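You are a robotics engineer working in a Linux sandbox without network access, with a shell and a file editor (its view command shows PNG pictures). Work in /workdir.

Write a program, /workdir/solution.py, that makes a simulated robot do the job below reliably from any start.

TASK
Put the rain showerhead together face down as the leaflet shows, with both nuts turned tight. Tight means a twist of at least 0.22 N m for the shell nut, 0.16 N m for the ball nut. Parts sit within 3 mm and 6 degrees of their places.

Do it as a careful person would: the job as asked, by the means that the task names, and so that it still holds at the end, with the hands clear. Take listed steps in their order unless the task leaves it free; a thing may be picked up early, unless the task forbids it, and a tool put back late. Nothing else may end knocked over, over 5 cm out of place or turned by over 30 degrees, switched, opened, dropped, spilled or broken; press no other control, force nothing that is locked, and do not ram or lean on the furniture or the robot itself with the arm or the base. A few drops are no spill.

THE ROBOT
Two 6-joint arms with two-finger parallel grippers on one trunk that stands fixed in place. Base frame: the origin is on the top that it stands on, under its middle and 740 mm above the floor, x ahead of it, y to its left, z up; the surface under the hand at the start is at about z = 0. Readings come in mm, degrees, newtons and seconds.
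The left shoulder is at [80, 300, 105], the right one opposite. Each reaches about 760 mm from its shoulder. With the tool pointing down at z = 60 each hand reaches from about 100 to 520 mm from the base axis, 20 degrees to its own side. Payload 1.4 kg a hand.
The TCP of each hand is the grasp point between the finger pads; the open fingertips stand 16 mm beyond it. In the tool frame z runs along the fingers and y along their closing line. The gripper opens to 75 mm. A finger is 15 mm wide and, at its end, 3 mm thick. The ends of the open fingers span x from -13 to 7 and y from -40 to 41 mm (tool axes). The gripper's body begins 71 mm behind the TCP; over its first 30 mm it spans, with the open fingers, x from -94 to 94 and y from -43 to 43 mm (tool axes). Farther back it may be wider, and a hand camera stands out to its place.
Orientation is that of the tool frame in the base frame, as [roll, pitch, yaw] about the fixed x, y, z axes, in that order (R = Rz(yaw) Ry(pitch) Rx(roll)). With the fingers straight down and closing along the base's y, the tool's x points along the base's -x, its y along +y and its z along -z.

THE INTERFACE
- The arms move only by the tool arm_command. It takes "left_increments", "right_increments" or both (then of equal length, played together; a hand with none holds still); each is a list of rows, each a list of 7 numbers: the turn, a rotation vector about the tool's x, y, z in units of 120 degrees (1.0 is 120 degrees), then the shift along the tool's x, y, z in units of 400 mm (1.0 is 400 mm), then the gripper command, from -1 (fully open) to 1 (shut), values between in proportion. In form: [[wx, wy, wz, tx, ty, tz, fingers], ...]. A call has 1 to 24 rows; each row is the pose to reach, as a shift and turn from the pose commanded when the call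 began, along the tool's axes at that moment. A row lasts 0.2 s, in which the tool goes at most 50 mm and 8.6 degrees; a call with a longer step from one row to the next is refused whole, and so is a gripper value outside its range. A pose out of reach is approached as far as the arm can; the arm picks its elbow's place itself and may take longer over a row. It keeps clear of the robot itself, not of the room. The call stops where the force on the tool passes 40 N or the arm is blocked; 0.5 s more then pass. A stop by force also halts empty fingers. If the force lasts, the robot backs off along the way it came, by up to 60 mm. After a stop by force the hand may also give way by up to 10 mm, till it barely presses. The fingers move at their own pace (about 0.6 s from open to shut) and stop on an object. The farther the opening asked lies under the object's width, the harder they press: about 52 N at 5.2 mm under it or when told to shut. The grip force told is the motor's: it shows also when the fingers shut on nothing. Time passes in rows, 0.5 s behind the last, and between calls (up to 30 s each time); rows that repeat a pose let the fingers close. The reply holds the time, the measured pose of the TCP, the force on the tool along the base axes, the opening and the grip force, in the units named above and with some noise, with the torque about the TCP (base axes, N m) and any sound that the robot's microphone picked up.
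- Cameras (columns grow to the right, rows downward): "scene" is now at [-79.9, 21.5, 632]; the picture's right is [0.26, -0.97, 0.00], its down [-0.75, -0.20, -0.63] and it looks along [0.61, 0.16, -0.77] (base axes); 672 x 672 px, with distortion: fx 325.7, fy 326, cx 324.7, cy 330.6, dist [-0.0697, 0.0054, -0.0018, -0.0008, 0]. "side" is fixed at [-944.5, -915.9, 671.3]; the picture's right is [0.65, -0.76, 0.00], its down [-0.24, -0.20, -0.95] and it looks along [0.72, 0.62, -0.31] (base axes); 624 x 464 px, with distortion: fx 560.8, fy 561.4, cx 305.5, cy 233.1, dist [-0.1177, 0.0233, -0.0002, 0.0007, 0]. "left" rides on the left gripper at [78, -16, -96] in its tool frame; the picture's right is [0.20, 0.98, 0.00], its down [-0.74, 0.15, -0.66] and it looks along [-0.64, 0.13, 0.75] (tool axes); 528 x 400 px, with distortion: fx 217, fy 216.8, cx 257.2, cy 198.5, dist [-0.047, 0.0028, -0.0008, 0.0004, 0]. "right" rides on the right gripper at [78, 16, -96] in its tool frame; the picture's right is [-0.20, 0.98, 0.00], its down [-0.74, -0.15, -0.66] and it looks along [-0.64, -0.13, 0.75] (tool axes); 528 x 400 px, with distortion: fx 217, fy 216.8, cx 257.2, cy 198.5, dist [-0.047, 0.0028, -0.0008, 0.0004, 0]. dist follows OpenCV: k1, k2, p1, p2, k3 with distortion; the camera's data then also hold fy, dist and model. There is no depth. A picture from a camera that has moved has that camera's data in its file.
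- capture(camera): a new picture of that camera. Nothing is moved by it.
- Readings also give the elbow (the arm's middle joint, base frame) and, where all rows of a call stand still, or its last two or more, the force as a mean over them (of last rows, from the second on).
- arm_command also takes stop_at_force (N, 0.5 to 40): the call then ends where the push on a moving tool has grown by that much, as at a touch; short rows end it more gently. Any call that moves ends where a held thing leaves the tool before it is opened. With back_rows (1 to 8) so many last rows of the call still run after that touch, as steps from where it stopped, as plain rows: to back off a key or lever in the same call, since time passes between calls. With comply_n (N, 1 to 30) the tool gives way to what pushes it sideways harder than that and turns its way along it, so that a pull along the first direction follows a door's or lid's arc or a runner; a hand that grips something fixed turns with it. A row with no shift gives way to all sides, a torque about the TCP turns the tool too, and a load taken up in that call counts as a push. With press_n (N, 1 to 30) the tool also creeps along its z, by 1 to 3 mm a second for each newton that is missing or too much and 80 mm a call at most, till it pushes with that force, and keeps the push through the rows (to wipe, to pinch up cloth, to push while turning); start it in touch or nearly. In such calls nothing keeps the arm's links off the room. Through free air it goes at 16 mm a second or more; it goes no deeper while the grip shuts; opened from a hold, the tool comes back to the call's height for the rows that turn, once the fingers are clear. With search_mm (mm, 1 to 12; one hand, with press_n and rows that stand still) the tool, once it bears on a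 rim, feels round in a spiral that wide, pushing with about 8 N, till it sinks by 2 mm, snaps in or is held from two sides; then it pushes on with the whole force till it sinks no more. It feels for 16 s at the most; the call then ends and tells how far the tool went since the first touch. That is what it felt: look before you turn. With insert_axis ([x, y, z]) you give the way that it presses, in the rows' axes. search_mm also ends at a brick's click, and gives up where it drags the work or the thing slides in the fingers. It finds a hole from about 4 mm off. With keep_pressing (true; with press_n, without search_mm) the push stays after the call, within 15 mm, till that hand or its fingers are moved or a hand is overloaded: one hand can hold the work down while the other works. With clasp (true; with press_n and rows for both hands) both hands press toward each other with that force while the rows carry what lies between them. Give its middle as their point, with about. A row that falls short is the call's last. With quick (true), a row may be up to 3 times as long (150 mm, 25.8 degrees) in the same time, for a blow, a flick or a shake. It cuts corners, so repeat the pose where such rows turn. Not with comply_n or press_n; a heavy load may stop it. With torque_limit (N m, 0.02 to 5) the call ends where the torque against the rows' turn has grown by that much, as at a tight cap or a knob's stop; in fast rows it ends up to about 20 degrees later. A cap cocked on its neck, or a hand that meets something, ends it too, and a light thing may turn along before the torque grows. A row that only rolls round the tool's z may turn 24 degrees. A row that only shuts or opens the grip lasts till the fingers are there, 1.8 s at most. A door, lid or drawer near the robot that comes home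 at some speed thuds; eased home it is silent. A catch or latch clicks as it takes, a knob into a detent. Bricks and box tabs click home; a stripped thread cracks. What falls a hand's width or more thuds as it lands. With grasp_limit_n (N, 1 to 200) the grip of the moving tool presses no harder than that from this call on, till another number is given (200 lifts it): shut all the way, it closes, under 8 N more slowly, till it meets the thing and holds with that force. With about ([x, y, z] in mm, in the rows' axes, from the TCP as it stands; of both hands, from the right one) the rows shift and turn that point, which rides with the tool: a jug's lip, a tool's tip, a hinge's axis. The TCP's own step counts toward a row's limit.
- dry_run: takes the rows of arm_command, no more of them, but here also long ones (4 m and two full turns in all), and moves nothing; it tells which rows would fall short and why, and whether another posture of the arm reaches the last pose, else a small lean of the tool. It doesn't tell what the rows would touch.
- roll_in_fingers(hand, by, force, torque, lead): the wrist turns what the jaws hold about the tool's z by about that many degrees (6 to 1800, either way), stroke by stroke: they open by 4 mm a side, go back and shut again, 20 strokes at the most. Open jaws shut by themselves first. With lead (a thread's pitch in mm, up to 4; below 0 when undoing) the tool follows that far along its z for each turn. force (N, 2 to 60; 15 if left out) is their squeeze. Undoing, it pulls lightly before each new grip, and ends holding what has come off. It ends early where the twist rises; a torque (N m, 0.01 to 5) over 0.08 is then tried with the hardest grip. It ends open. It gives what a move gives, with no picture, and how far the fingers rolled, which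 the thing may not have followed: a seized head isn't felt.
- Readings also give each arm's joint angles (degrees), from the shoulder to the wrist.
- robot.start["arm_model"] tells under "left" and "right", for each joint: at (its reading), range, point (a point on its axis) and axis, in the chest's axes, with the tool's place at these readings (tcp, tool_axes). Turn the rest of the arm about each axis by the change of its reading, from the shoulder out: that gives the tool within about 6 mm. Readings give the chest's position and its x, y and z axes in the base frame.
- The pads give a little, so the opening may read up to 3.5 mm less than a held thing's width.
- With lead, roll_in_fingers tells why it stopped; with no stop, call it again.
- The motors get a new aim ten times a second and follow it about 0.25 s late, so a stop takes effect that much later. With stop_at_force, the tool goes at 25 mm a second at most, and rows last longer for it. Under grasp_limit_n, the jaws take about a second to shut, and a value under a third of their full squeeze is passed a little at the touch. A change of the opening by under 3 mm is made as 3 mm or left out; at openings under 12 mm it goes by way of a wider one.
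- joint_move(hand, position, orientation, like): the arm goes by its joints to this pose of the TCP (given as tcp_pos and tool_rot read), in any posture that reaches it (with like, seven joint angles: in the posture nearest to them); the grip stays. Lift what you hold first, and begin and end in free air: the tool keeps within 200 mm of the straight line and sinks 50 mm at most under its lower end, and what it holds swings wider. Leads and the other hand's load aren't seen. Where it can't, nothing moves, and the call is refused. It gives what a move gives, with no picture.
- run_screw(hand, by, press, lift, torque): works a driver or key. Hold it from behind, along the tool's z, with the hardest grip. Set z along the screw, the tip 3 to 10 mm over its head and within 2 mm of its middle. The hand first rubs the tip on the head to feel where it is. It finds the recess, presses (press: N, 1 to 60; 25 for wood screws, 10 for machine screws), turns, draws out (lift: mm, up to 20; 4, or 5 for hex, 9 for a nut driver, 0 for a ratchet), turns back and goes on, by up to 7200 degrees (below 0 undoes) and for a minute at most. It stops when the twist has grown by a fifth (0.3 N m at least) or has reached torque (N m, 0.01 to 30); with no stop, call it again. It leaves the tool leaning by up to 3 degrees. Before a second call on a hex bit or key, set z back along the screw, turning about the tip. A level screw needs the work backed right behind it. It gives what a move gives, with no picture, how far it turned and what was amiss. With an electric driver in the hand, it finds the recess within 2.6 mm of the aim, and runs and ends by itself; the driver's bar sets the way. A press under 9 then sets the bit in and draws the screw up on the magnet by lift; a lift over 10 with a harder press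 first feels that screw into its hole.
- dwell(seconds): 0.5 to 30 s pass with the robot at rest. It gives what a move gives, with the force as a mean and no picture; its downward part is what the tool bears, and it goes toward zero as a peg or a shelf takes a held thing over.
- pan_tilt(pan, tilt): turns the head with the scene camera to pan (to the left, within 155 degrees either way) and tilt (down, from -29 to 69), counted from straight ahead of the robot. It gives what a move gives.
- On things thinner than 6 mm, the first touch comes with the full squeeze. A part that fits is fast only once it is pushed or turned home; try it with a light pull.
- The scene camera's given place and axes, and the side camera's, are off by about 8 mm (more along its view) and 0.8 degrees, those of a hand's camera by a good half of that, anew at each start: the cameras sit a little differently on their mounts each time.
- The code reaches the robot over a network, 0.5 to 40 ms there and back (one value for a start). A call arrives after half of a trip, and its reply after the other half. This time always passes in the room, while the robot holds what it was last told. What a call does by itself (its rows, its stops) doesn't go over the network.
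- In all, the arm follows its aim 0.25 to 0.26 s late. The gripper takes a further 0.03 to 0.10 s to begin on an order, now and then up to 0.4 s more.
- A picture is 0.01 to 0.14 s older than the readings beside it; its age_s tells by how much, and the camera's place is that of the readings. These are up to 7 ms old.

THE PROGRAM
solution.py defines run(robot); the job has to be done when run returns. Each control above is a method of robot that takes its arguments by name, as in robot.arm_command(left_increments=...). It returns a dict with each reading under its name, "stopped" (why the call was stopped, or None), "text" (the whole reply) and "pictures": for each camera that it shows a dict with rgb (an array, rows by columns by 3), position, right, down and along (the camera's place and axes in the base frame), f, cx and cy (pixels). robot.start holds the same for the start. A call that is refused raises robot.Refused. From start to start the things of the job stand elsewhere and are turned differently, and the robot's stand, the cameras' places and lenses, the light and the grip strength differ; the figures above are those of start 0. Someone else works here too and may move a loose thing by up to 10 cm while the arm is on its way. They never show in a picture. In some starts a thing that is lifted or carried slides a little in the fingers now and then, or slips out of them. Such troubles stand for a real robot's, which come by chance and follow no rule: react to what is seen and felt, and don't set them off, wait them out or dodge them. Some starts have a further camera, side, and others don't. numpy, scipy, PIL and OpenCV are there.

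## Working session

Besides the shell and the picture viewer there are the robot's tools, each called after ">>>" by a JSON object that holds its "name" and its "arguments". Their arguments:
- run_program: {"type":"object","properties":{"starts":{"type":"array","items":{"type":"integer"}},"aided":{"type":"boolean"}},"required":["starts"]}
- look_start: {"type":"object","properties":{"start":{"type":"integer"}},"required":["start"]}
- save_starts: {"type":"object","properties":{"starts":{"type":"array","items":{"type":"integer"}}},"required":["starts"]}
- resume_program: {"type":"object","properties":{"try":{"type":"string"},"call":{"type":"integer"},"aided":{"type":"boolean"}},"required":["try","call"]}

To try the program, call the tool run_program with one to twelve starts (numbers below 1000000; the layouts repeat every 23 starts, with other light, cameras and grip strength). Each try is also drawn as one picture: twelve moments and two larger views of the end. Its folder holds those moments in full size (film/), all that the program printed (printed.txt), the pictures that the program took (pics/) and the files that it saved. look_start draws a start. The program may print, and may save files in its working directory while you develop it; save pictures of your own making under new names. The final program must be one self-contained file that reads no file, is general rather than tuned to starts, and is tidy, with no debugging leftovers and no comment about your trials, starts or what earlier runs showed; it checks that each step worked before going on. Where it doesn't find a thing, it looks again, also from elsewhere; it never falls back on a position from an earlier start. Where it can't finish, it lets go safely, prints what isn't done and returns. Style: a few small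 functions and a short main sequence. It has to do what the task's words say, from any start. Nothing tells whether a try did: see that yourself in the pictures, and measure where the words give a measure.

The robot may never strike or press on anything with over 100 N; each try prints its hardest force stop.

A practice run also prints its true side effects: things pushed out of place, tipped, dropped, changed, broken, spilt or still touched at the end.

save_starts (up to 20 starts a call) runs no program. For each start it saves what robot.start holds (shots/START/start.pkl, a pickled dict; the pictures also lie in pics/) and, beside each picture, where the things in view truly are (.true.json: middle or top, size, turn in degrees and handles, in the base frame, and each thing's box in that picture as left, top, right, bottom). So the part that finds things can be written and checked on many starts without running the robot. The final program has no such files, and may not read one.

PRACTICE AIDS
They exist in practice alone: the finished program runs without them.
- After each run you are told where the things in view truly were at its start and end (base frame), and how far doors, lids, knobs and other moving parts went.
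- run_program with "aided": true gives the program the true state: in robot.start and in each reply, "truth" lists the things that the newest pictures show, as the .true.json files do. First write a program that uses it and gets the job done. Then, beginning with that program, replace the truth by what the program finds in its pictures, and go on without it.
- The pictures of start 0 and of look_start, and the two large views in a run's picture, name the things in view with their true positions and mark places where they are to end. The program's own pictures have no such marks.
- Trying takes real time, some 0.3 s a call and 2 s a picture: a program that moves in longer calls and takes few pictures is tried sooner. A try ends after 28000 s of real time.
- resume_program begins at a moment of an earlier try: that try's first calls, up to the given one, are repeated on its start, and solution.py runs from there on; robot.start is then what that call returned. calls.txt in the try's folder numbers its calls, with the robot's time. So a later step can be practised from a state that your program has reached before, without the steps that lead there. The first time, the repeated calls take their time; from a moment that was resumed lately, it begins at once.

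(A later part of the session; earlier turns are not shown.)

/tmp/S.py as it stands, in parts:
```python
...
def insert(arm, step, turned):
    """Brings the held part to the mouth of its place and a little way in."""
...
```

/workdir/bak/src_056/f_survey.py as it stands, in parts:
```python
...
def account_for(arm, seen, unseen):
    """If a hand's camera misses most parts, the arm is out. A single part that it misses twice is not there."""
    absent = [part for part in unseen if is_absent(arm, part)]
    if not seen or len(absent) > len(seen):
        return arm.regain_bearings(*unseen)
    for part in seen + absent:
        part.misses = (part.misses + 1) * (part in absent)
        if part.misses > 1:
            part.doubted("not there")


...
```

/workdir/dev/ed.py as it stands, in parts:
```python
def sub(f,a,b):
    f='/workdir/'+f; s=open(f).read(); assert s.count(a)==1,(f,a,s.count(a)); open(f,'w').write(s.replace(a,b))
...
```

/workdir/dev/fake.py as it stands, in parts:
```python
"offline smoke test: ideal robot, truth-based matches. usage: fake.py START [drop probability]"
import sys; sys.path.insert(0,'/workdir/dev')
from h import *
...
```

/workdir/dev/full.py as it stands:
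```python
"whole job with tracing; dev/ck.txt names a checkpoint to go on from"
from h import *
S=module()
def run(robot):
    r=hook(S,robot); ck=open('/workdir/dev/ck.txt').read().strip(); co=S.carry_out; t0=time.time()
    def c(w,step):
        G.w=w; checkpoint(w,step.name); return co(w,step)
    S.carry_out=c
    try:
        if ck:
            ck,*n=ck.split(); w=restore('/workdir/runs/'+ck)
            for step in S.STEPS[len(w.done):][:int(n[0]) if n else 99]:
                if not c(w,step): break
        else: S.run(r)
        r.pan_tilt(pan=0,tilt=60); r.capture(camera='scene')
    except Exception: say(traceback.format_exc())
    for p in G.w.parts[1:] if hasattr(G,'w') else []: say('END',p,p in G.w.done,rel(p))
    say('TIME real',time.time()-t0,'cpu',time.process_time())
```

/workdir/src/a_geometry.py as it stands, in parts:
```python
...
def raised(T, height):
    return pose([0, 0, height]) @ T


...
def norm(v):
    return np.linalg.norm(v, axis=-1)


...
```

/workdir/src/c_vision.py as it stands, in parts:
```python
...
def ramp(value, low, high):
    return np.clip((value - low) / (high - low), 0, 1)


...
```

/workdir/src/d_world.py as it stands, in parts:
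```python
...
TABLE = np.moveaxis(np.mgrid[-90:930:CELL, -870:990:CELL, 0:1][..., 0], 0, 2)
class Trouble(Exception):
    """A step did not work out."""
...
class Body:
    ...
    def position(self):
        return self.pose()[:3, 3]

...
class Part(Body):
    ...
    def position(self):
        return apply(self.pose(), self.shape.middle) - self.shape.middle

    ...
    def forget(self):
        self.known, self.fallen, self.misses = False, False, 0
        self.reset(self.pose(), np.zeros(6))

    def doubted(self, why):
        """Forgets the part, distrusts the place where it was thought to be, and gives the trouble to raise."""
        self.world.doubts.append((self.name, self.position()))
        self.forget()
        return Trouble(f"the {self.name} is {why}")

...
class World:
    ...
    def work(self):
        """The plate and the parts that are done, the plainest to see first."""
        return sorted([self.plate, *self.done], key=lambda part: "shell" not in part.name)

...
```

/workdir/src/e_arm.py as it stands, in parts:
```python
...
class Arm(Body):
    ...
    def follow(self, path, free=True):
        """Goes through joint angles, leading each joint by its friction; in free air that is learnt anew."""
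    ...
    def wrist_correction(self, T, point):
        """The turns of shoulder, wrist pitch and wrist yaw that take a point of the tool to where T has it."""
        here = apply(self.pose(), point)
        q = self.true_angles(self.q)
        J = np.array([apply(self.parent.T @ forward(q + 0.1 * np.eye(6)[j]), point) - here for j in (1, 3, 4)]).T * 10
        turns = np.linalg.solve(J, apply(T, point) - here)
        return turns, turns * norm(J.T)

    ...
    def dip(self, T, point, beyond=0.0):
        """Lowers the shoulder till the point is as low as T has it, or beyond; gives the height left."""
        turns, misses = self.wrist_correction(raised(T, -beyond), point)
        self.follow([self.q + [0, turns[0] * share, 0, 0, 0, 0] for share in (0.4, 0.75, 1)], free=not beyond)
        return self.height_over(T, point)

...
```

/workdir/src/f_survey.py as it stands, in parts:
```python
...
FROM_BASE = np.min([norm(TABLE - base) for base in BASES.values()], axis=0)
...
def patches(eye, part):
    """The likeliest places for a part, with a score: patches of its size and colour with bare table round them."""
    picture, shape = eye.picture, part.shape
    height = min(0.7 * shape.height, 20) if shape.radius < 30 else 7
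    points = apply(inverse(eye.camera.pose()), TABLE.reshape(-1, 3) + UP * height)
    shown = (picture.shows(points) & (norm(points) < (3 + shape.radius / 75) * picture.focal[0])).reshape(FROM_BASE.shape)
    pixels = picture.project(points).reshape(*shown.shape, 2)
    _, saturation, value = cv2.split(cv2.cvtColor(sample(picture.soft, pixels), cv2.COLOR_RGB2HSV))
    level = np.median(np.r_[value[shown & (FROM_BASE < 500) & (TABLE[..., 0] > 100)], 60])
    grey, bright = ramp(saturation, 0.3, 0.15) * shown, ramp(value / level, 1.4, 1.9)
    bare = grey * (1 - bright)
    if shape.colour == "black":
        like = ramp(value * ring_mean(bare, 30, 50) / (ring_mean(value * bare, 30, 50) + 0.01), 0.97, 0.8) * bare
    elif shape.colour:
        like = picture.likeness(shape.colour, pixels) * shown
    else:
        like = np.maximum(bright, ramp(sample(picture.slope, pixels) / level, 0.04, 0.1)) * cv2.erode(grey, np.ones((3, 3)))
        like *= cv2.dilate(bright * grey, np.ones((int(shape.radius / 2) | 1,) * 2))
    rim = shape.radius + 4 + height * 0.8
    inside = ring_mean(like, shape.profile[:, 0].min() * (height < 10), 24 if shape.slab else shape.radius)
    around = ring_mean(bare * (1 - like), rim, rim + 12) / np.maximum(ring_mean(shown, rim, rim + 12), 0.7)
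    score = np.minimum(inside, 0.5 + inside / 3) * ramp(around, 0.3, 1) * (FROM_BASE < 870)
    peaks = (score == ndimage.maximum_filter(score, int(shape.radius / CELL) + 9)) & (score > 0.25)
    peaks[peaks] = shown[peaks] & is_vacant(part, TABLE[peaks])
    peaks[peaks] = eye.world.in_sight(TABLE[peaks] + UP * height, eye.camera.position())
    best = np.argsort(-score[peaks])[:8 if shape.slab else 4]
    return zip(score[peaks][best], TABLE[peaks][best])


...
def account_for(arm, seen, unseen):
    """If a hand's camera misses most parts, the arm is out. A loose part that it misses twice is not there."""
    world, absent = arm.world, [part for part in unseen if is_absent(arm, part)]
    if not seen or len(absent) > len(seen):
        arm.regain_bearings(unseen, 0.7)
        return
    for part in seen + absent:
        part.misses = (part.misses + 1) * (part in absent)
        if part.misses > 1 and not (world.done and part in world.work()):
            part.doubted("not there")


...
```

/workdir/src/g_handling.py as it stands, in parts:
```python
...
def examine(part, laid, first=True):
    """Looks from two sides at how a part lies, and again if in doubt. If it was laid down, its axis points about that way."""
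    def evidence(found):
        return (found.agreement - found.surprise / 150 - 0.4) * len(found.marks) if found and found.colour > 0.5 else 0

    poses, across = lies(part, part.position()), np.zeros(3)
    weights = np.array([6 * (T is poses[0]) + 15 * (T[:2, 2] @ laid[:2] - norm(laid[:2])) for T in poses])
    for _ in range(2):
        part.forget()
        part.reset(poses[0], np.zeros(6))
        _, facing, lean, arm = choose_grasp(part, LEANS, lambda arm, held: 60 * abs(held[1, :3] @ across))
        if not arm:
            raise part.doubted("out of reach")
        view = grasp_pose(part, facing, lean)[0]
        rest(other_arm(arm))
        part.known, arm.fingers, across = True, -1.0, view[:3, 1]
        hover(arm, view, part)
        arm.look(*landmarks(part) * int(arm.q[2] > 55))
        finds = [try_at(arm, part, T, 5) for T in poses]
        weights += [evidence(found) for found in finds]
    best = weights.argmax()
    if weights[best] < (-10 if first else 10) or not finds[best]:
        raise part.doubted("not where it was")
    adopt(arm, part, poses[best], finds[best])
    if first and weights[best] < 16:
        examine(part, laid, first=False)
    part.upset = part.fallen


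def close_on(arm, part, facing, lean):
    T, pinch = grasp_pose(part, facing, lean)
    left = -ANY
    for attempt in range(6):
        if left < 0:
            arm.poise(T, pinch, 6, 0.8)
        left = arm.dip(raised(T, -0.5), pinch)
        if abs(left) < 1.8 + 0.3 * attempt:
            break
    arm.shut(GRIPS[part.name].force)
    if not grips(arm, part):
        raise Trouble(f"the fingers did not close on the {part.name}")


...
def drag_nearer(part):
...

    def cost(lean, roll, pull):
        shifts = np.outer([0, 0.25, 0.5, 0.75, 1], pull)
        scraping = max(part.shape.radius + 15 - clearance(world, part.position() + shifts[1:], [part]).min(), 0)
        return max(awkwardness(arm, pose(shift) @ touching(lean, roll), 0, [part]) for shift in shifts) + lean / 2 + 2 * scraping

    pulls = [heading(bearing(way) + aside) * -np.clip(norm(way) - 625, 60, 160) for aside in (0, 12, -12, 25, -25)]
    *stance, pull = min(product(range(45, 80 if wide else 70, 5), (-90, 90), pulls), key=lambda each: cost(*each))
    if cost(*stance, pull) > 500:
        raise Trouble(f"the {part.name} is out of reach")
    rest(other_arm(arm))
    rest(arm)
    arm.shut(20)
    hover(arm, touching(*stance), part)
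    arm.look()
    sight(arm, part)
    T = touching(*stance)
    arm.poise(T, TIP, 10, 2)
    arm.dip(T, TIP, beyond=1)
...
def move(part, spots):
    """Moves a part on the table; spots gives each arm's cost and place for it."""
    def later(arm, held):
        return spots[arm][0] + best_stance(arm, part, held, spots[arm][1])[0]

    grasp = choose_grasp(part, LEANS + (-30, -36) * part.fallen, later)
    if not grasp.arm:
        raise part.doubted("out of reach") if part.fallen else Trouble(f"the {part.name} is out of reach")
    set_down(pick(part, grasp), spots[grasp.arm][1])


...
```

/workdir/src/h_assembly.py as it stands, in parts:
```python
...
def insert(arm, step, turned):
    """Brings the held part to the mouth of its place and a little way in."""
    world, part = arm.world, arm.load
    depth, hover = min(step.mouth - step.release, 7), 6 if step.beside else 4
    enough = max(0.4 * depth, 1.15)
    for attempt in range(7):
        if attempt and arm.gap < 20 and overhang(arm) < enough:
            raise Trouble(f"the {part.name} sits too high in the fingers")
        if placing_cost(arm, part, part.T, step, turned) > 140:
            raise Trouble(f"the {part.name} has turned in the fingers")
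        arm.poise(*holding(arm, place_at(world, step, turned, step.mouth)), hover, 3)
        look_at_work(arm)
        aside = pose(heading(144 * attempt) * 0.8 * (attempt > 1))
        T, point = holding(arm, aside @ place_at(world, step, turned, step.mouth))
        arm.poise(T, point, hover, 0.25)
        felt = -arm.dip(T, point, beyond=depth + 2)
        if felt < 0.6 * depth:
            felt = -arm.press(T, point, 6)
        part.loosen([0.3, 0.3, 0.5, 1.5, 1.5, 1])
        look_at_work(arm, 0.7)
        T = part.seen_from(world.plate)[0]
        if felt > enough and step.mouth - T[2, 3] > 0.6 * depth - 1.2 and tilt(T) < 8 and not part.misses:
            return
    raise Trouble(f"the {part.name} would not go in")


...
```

```bash
cd /workdir && cat dev/ed.py && cat > /tmp/e.py <<'E'
import sys; sys.path.insert(0,'/workdir/dev')
from ed import *
sub('src/d_world.py','''        """Forgets the part, distrusts the place where it was thought to be, and gives the trouble to raise."""
        self.world.doubts.append((self.name, self.position()))
        self.forget()
''','''        """Forgets a loose part, distrusts the place where it was thought to be, and gives the trouble to raise."""
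        if not (self.world.done and self in self.world.work()):
            self.world.doubts.append((self.name, self.position()))
            self.forget()
''')
sub('src/f_survey.py','''        if part.misses > 1 and not (world.done and part in world.work()):
''','''        if part.misses > 1:
''')
sub('src/f_survey.py','''* ramp(around, 0.3, 1) * (FROM_BASE < 870)''','''* ramp(around, 0.3, 1) * (FROM_BASE < 870) * (norm(TABLE) > 72)''')
sub('src/g_handling.py','''        raise part.doubted("out of reach") if part.fallen else Trouble(f"the {part.name} is out of reach")
''','''        raise part.doubted("out of reach")
''')
sub('src/g_handling.py','''    if cost(*stance, pull) > 500:
        raise Trouble(f"the {part.name} is out of reach")
''','''    if cost(*stance, pull) > 500:
        raise part.doubted("out of reach")
''')
sub('src/g_handling.py','''    for attempt in range(6):
        if left < 0:''','''    for attempt in range(7):
        if left < 0:''')
sub('src/g_handling.py','''        if abs(left) < 1.8 + 0.3 * attempt:''','''        if -1.8 - 0.3 * attempt < left < 1.25 + 0.1 * attempt:''')
sub('src/e_arm.py','''        turns, misses = self.wrist_correction(raised(T, -beyond), point)
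        self.follow([self.q + [0, turns[0] * share, 0, 0, 0, 0] for share in (0.4, 0.75, 1)], free=not beyond)
''','''        angle = max(self.wrist_correction(raised(T, -beyond), point)[0][0], 0.26)
        self.follow([self.q + [0, angle * share, 0, 0, 0, 0] for share in (0.4, 0.75, 1)], free=not beyond)
''')
E
python /tmp/e.py && cat src/a_geometry.py src/c_vision.py
```

```text
def sub(f,a,b):
    f='/workdir/'+f; s=open(f).read(); assert s.count(a)==1,(f,a,s.count(a)); open(f,'w').write(s.replace(a,b))
def between(f,a,b,new):
    "replaces from the start of a up to the start of b (or the end)"
    f='/workdir/'+f; s=open(f).read(); i=s.index(a); j=s.index(b,i+1) if b else len(s); open(f,'w').write(s[:i]+new+s[j:])
"""Puts the rain showerhead together, face down, in the leaflet's order."""
from collections import namedtuple
from contextlib import suppress
from itertools import product
from types import SimpleNamespace

import cv2
import numpy as np
from scipy import ndimage
from scipy.linalg import block_diag
from scipy.spatial import ConvexHull
from scipy.spatial.transform import Rotation

# ---------------------------------------------------------------- geometry
# Lengths are in mm, angles in degrees, poses are 4 x 4 matrices.

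UP = np.array([0.0, 0.0, 1.0])
ANY = 1e3    # a length or an angle so large that it sets no limit


def pose(position=(0, 0, 0), rotation=np.eye(3)):
    T = np.eye(4)
    T[:3, :3], T[:3, 3] = rotation, position
    return T


def turn(vector):
    return cv2.Rodrigues(np.radians(np.asarray(vector, float)))[0]


def turn_vector(rotation):
    return Rotation.from_matrix(rotation).as_rotvec(degrees=True)


def inverse(T):
    return pose(-T[:3, :3].T @ T[:3, 3], T[:3, :3].T)


def apply(T, points):
    return np.asarray(points, float) @ T[:3, :3].T + T[:3, 3]


def upright(position, yaw=0.0):
    return pose(position, turn([0, 0, yaw]))


def raised(T, height):
    return pose([0, 0, height]) @ T


def nudged(T, change):
    """T shifted by change[:3] and turned by change[3:], both in its own axes."""
    return T @ pose(change[:3], turn(change[3:]))


def difference(A, B):
    """The change that nudges A onto B."""
    D = inverse(A) @ B
    return np.r_[D[:3, 3], turn_vector(D[:3, :3])]


def tilt(T):
    return np.degrees(np.arccos(np.clip(T[2, 2], -1, 1)))


def bearing(vector):
    return np.degrees(np.arctan2(vector[1], vector[0]))


def heading(angle):
    return np.array([np.cos(np.radians(angle)), np.sin(np.radians(angle)), 0.0])


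def wrap(angle, period=360.0):
    return (angle + period / 2) % period - period / 2


def norm(v):
    return np.linalg.norm(v, axis=-1)


def unit(v):
    return v / np.maximum(norm(v), 1e-9)[..., None]


# -------------------------------------------------------------- kinematics
# Joints: swing, shoulder, elbow, wrist pitch, wrist yaw, roll. Poses count from the arm's foot.

BASES = {"left": np.array([60.0, 300.0, 0.0]), "right": np.array([60.0, -300.0, 0.0])}
SHOULDER = np.array([20.0, 0.0, 105.0])
UPPER_ARM = np.array([0.0, 0.0, 264.0])
FOREARM = np.array([-60.0, 0.0, 245.0])
WRIST = np.array([0.0, 0.0, 74.0])
HAND = np.array([44.0, 0.0, 166.3])
JOINT_LOW = np.array([-145.0, -85.0, 3.0, -87.5, -86.0, -117.5])
JOINT_HIGH = np.array([145.0, 115.0, 172.0, 87.5, 86.0, 117.5])


def chain(q):
    """The shoulder, elbow, two wrist points and TCP, and the tool's rotation."""
    swing = turn([0, 0, q[0]])
    points = [swing @ SHOULDER]
    for link, pitch in zip((UPPER_ARM, FOREARM, WRIST), np.cumsum(q[1:4])):
        R = swing @ turn([0, pitch, 0])
        points.append(points[-1] + R @ link)
    R = R @ turn([q[4], 0, 0]) @ turn([0, 0, q[5]])
    return np.array(points + [points[-1] + R @ HAND]), R


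def forward(q):
    points, R = chain(q)
    return pose(points[-1], R)


def joints_for(T):
    """Joint angles for a tool pose; beyond reach the elbow comes out under its limit."""
    centre = T[:3, 3] - T[:3, :3] @ HAND
    swing = bearing(centre)
    M = turn([0, 0, -swing]) @ T[:3, :3]
    pitch = np.degrees(np.arctan2(M[0, 2], M[2, 2])) % 360
    yaw = -np.degrees(np.arcsin(np.clip(M[1, 2], -1, 1)))
    roll = np.degrees(np.arctan2(M[1, 0], M[1, 1]))
    x, _, z = turn([0, 0, -swing]) @ centre - turn([0, pitch, 0]) @ WRIST - SHOULDER
    a, b = norm(UPPER_ARM), norm(FOREARM)
    bend = np.arccos(np.clip((x * x + z * z - a * a - b * b) / (2 * a * b), -1, 1))
    shoulder = np.degrees(np.arctan2(x, z) - np.arctan2(b * np.sin(bend), a + b * np.cos(bend)))
    elbow = np.degrees(bend - np.arctan2(FOREARM[0], FOREARM[2]))
    return np.array([swing, shoulder, elbow, pitch - shoulder - elbow, yaw, roll])


def spare_travel(q):
    return min((q - JOINT_LOW).min(), (JOINT_HIGH - q).min())


def gravity_torques(q):
    """About what the arm's weight puts on each joint, in N m."""
    points, R = chain(np.r_[0, q[1:]])
    centres = np.vstack([(points[:3] + points[1:4]) / 2, points[3] + R @ [10, 0, 70]])
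    weights = np.array([0.0128, 0.0098, 0.0059, 0.0088])
    x, y = (centres[3] - points[3])[:2] * weights[3]
    pitching = [weights[k:] @ (centres[k:, 0] - points[k, 0]) for k in range(3)]
    return np.array([0, *pitching, -y * np.cos(np.radians(q[1:4].sum())), R[:, 2] @ [-y, x, 0]])


def pointing(position, facing, lean=0.0):
    """A tool pose with the fingers down, leaning forward along the bearing that its camera faces."""
    return pose(position, turn([0, 0, facing]) @ turn([0, 180 - lean, 0]))
from b_shapes import *

# ---------------------------------------------------------------- pictures

HUES = {"red": (3, 11), "orange": (21, 10), "brass": (37, 12), "yellow": (44, 12),
        "green": (122, 35), "blue": (203, 25)}


def sample(image, pixels, how=cv2.INTER_LINEAR):
    flat = np.float32(pixels).reshape(len(pixels), -1, 2)
    values = cv2.remap(image, flat, None, how, borderMode=cv2.BORDER_REPLICATE)
    return values.reshape(pixels.shape[:-1] + image.shape[2:])


def ramp(value, low, high):
    return np.clip((value - low) / (high - low), 0, 1)


class Picture:
    """A camera picture with the grey of the table made neutral, and its edge directions."""

    def __init__(self, data):
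        self.focal = np.array([data["f"], data.get("fy", data["f"])])
        self.centre = np.array([data["cx"], data["cy"]])
        self.lens = np.array(data.get("dist", [0.0] * 5), float)
        rgb = np.float32(data["rgb"])
        self.size = np.array(rgb.shape[1::-1])
        some = cv2.resize(rgb, (48, 48), interpolation=cv2.INTER_AREA).reshape(-1, 3) + 1
        dark = some[some.sum(1) <= np.median(some.sum(1))]
        self.rgb = rgb / np.median(dark / dark.mean(1, keepdims=True), axis=0)
        self.level = np.median(dark.max(1))
        self.soft = cv2.GaussianBlur(self.rgb, (0, 0), 0.8)
        dx, dy = (cv2.Sobel(self.soft, -1, *order, scale=1 / 8) for order in ((1, 0), (0, 1)))
        tensor = [cv2.transform(product, np.full((1, 3), 1 / 3)) for product in (dx * dx, dy * dy, dx * dy)]
        xx, yy, xy = (cv2.GaussianBlur(t, (0, 0), 0.7) for t in tensor)
        self.grain = max(np.sqrt(np.percentile((xx + yy)[::4, ::4], 35)), 0.3)
        self.slope = np.sqrt(xx + yy)
        self.directions = np.dstack([xx - yy, 2 * xy]) / (xx + yy + (3 * self.grain) ** 2)[..., None]

    def project(self, points):
        x, y = np.clip(points[:, :2] / np.maximum(points[:, 2:], 1), -1.8, 1.8).T
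        k1, k2, p1, p2, k3 = self.lens
        s = x * x + y * y
        radial = 1 + s * (k1 + s * (k2 + s * k3)) + 2 * (p1 * y + p2 * x)
        return np.c_[x * radial + p2 * s, y * radial + p1 * s] * self.focal + self.centre

    def ray(self, pixel):
        flat = ((pixel - self.centre) / self.focal).reshape(1, 1, 2)
        return unit(np.r_[cv2.undistortPoints(flat, np.eye(3), self.lens).ravel(), 1])

    def shows(self, points, border=4):
        pixels = self.project(points)
        return (points[:, 2] > 20) & np.all((pixels > border) & (pixels < self.size - border), axis=1)

    def marks(self, T, marks):
        """Where marks appear, and the direction across them."""
        pixels = self.project(apply(T, marks[:, :3]))
        along = unit(self.project(apply(T, marks[:, :3] + 0.1 * marks[:, 3:6])) - pixels)
        return pixels, along[:, ::-1] * [1, -1]

    def likeness(self, colour, pixels):
        """From 0 to 1: how well the picture has this colour at rows of pixels."""
        hue, saturation, value = cv2.split(cv2.cvtColor(sample(self.soft, pixels), cv2.COLOR_RGB2HSV))
        if colour == "white":
            return ramp(value / self.level, 1.6, 2.3) * ramp(saturation, 0.4, 0.25)
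        if colour == "black":
            return ramp(value / self.level, 1.8, 1.3) * ramp(saturation, 0.45, 0.3)
        middle, width = HUES[colour]
        return ramp(np.abs(wrap(hue - middle)), 1.5 * width, 0.7 * width) * ramp(saturation, 0.15, 0.3)

    def offsets(self, pixels, across, looks, reach):
        """For each mark: how far across it the best match lies, and how clear that is."""
        steps = np.arange(-6.5, 6.6, 0.5)
        line = pixels[:, None] + steps[:, None] * across[:, None]
        beside = (across[:, ::-1] * [1, -1])[:, None] * 0.8
        strip = sum(sample(self.rgb, line + k * beside, cv2.INTER_CUBIC) for k in (-1, 0, 1)) / 3
        slope = norm(ndimage.gaussian_filter1d(strip, 1.3, axis=1, order=1)) * 2 / np.sqrt(3)
        grey = strip.mean(2)
        ridge = ndimage.gaussian_filter1d(grey, 1.6, axis=1) - ndimage.gaussian_filter1d(grey, 3.5, axis=1)
        response = np.choose(looks.astype(int)[:, None], [slope, ridge, -ridge])[:, 3:-3]
        before, here, after = response[:, :-2], response[:, 1:-1], response[:, 2:]
        peaks = np.maximum(here, 0) * (here >= before) * (here > after)
        best = np.arange(len(pixels)), (peaks * np.exp(-(steps[4:-4] / reach) ** 2)).argmax(1)
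        between = (after - before)[best] / np.maximum((2 * here - before - after)[best], 1e-6) / 4
        clarity = peaks[best] ** 2 / (peaks[best] ** 2 + (4 * self.grain) ** 2)
        return steps[4:-4][best[1]] + np.clip(between, -0.25, 0.25), clarity

    def agreement(self, T, marks):
        """The share of the marks that the picture shows where T has them."""
        offsets, clarity = self.offsets(*self.marks(T, marks), marks[:, 6], 1.5)
        return np.mean(clarity * (np.abs(offsets) < 0.8))

    def slide(self, T, marks, spread, colour=None, surface=()):
        """T moved across the picture, within its spread, to where the marks match best; and their score."""
        middle = marks[:, :3].mean(0, keepdims=True)
        centre = apply(T, middle)
        pixel = self.project(centre)[0]
        moves = np.array([self.project(apply(nudged(T, d), middle))[0] - pixel for d in np.eye(6)])
        spread = moves.T @ spread @ moves + np.eye(2)
        wide, high = np.minimum(3.5 * np.sqrt(np.diag(spread)), 45).astype(int)
        shifts = np.mgrid[-wide:wide + 1, -high:high + 1].reshape(2, -1).T
        distance = np.sum(shifts @ np.linalg.inv(spread) * shifts, axis=1)
        keep = (distance < 13) & ((shifts.sum(1) % 2 == 0) | (len(shifts) < 600))
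        shifts, distance = shifts[keep], distance[keep]
        lines = marks[marks[:, 6] != DARK_LINE]
        pixels, across = self.marks(T, lines[::len(lines) // 120 + 1] if len(lines) else marks)
        x, y = across.T
        found = sample(self.directions, pixels[:, None] + shifts)
        score = np.einsum("msk,mk->s", found, np.c_[x * x - y * y, 2 * x * y]) / len(pixels)
        if colour and len(surface):
            score += 0.6 * (self.likeness(colour, self.project(apply(T, surface))[:, None] + shifts).mean(0) - 1)
        best = np.argmax(score - 0.012 * distance)
        return pose(self.ray(pixel + shifts[best]) * norm(centre) - centre[0]) @ T, score[best]

    def refine(self, T, marks, expected, spread):
        """Fits T to the marks' matches. Gives it with what they tell of it, and the share that agrees."""
        prior = np.linalg.inv(spread + np.diag([0.3] * 3 + [0.1] * 3))
        for reach in (3.0, 2.5, 2.0, 1.5, 1.5, None):
            pixels, across = self.marks(T, marks)
            offsets, clarity = self.offsets(pixels, across, marks[:, 6], reach or 1.5)
            shifted = [self.project(apply(T, marks[:, :3] + axis)) - pixels for axis in np.eye(3) * 0.1]
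            pull = np.einsum("amk,mk->ma", shifted, across) * 10
            slopes = np.c_[pull, np.radians(np.cross(marks[:, :3], pull))]
            weights = clarity / (1 + (offsets / (0.33 * (reach or 1.5))) ** 2)
            weighted = slopes.T * weights / (0.3 ** 2 * (1 + weights.sum() / 20))
            information, tug = weighted @ slopes, weighted @ offsets
            if reach:
                T = nudged(T, np.linalg.solve(information + prior, tug + prior @ difference(T, expected)))
        change = difference(expected, T)
        return SimpleNamespace(T=T, information=information, tug=tug, marks=marks, surprise=change @ prior @ change,
                               agreement=np.mean(clarity * (np.abs(offsets) < 0.8)))
```

```bash
cd /workdir && (python dev/fake.py 14 & python dev/fake.py 21 0.01; wait) | grep done; cat solution.py | head -20; cp -r src bak/src_058; df -h /workdir | tail -1
```

```text
14 done 16  885  731 TIME real 28.15 cpu 28.36
21 done 16 1152  933 TIME real 38.93 cpu 38.71
import sys; sys.path.insert(0,'/workdir/dev')
from full import run
/dev/vda        252G   23G   59G  28% /
```

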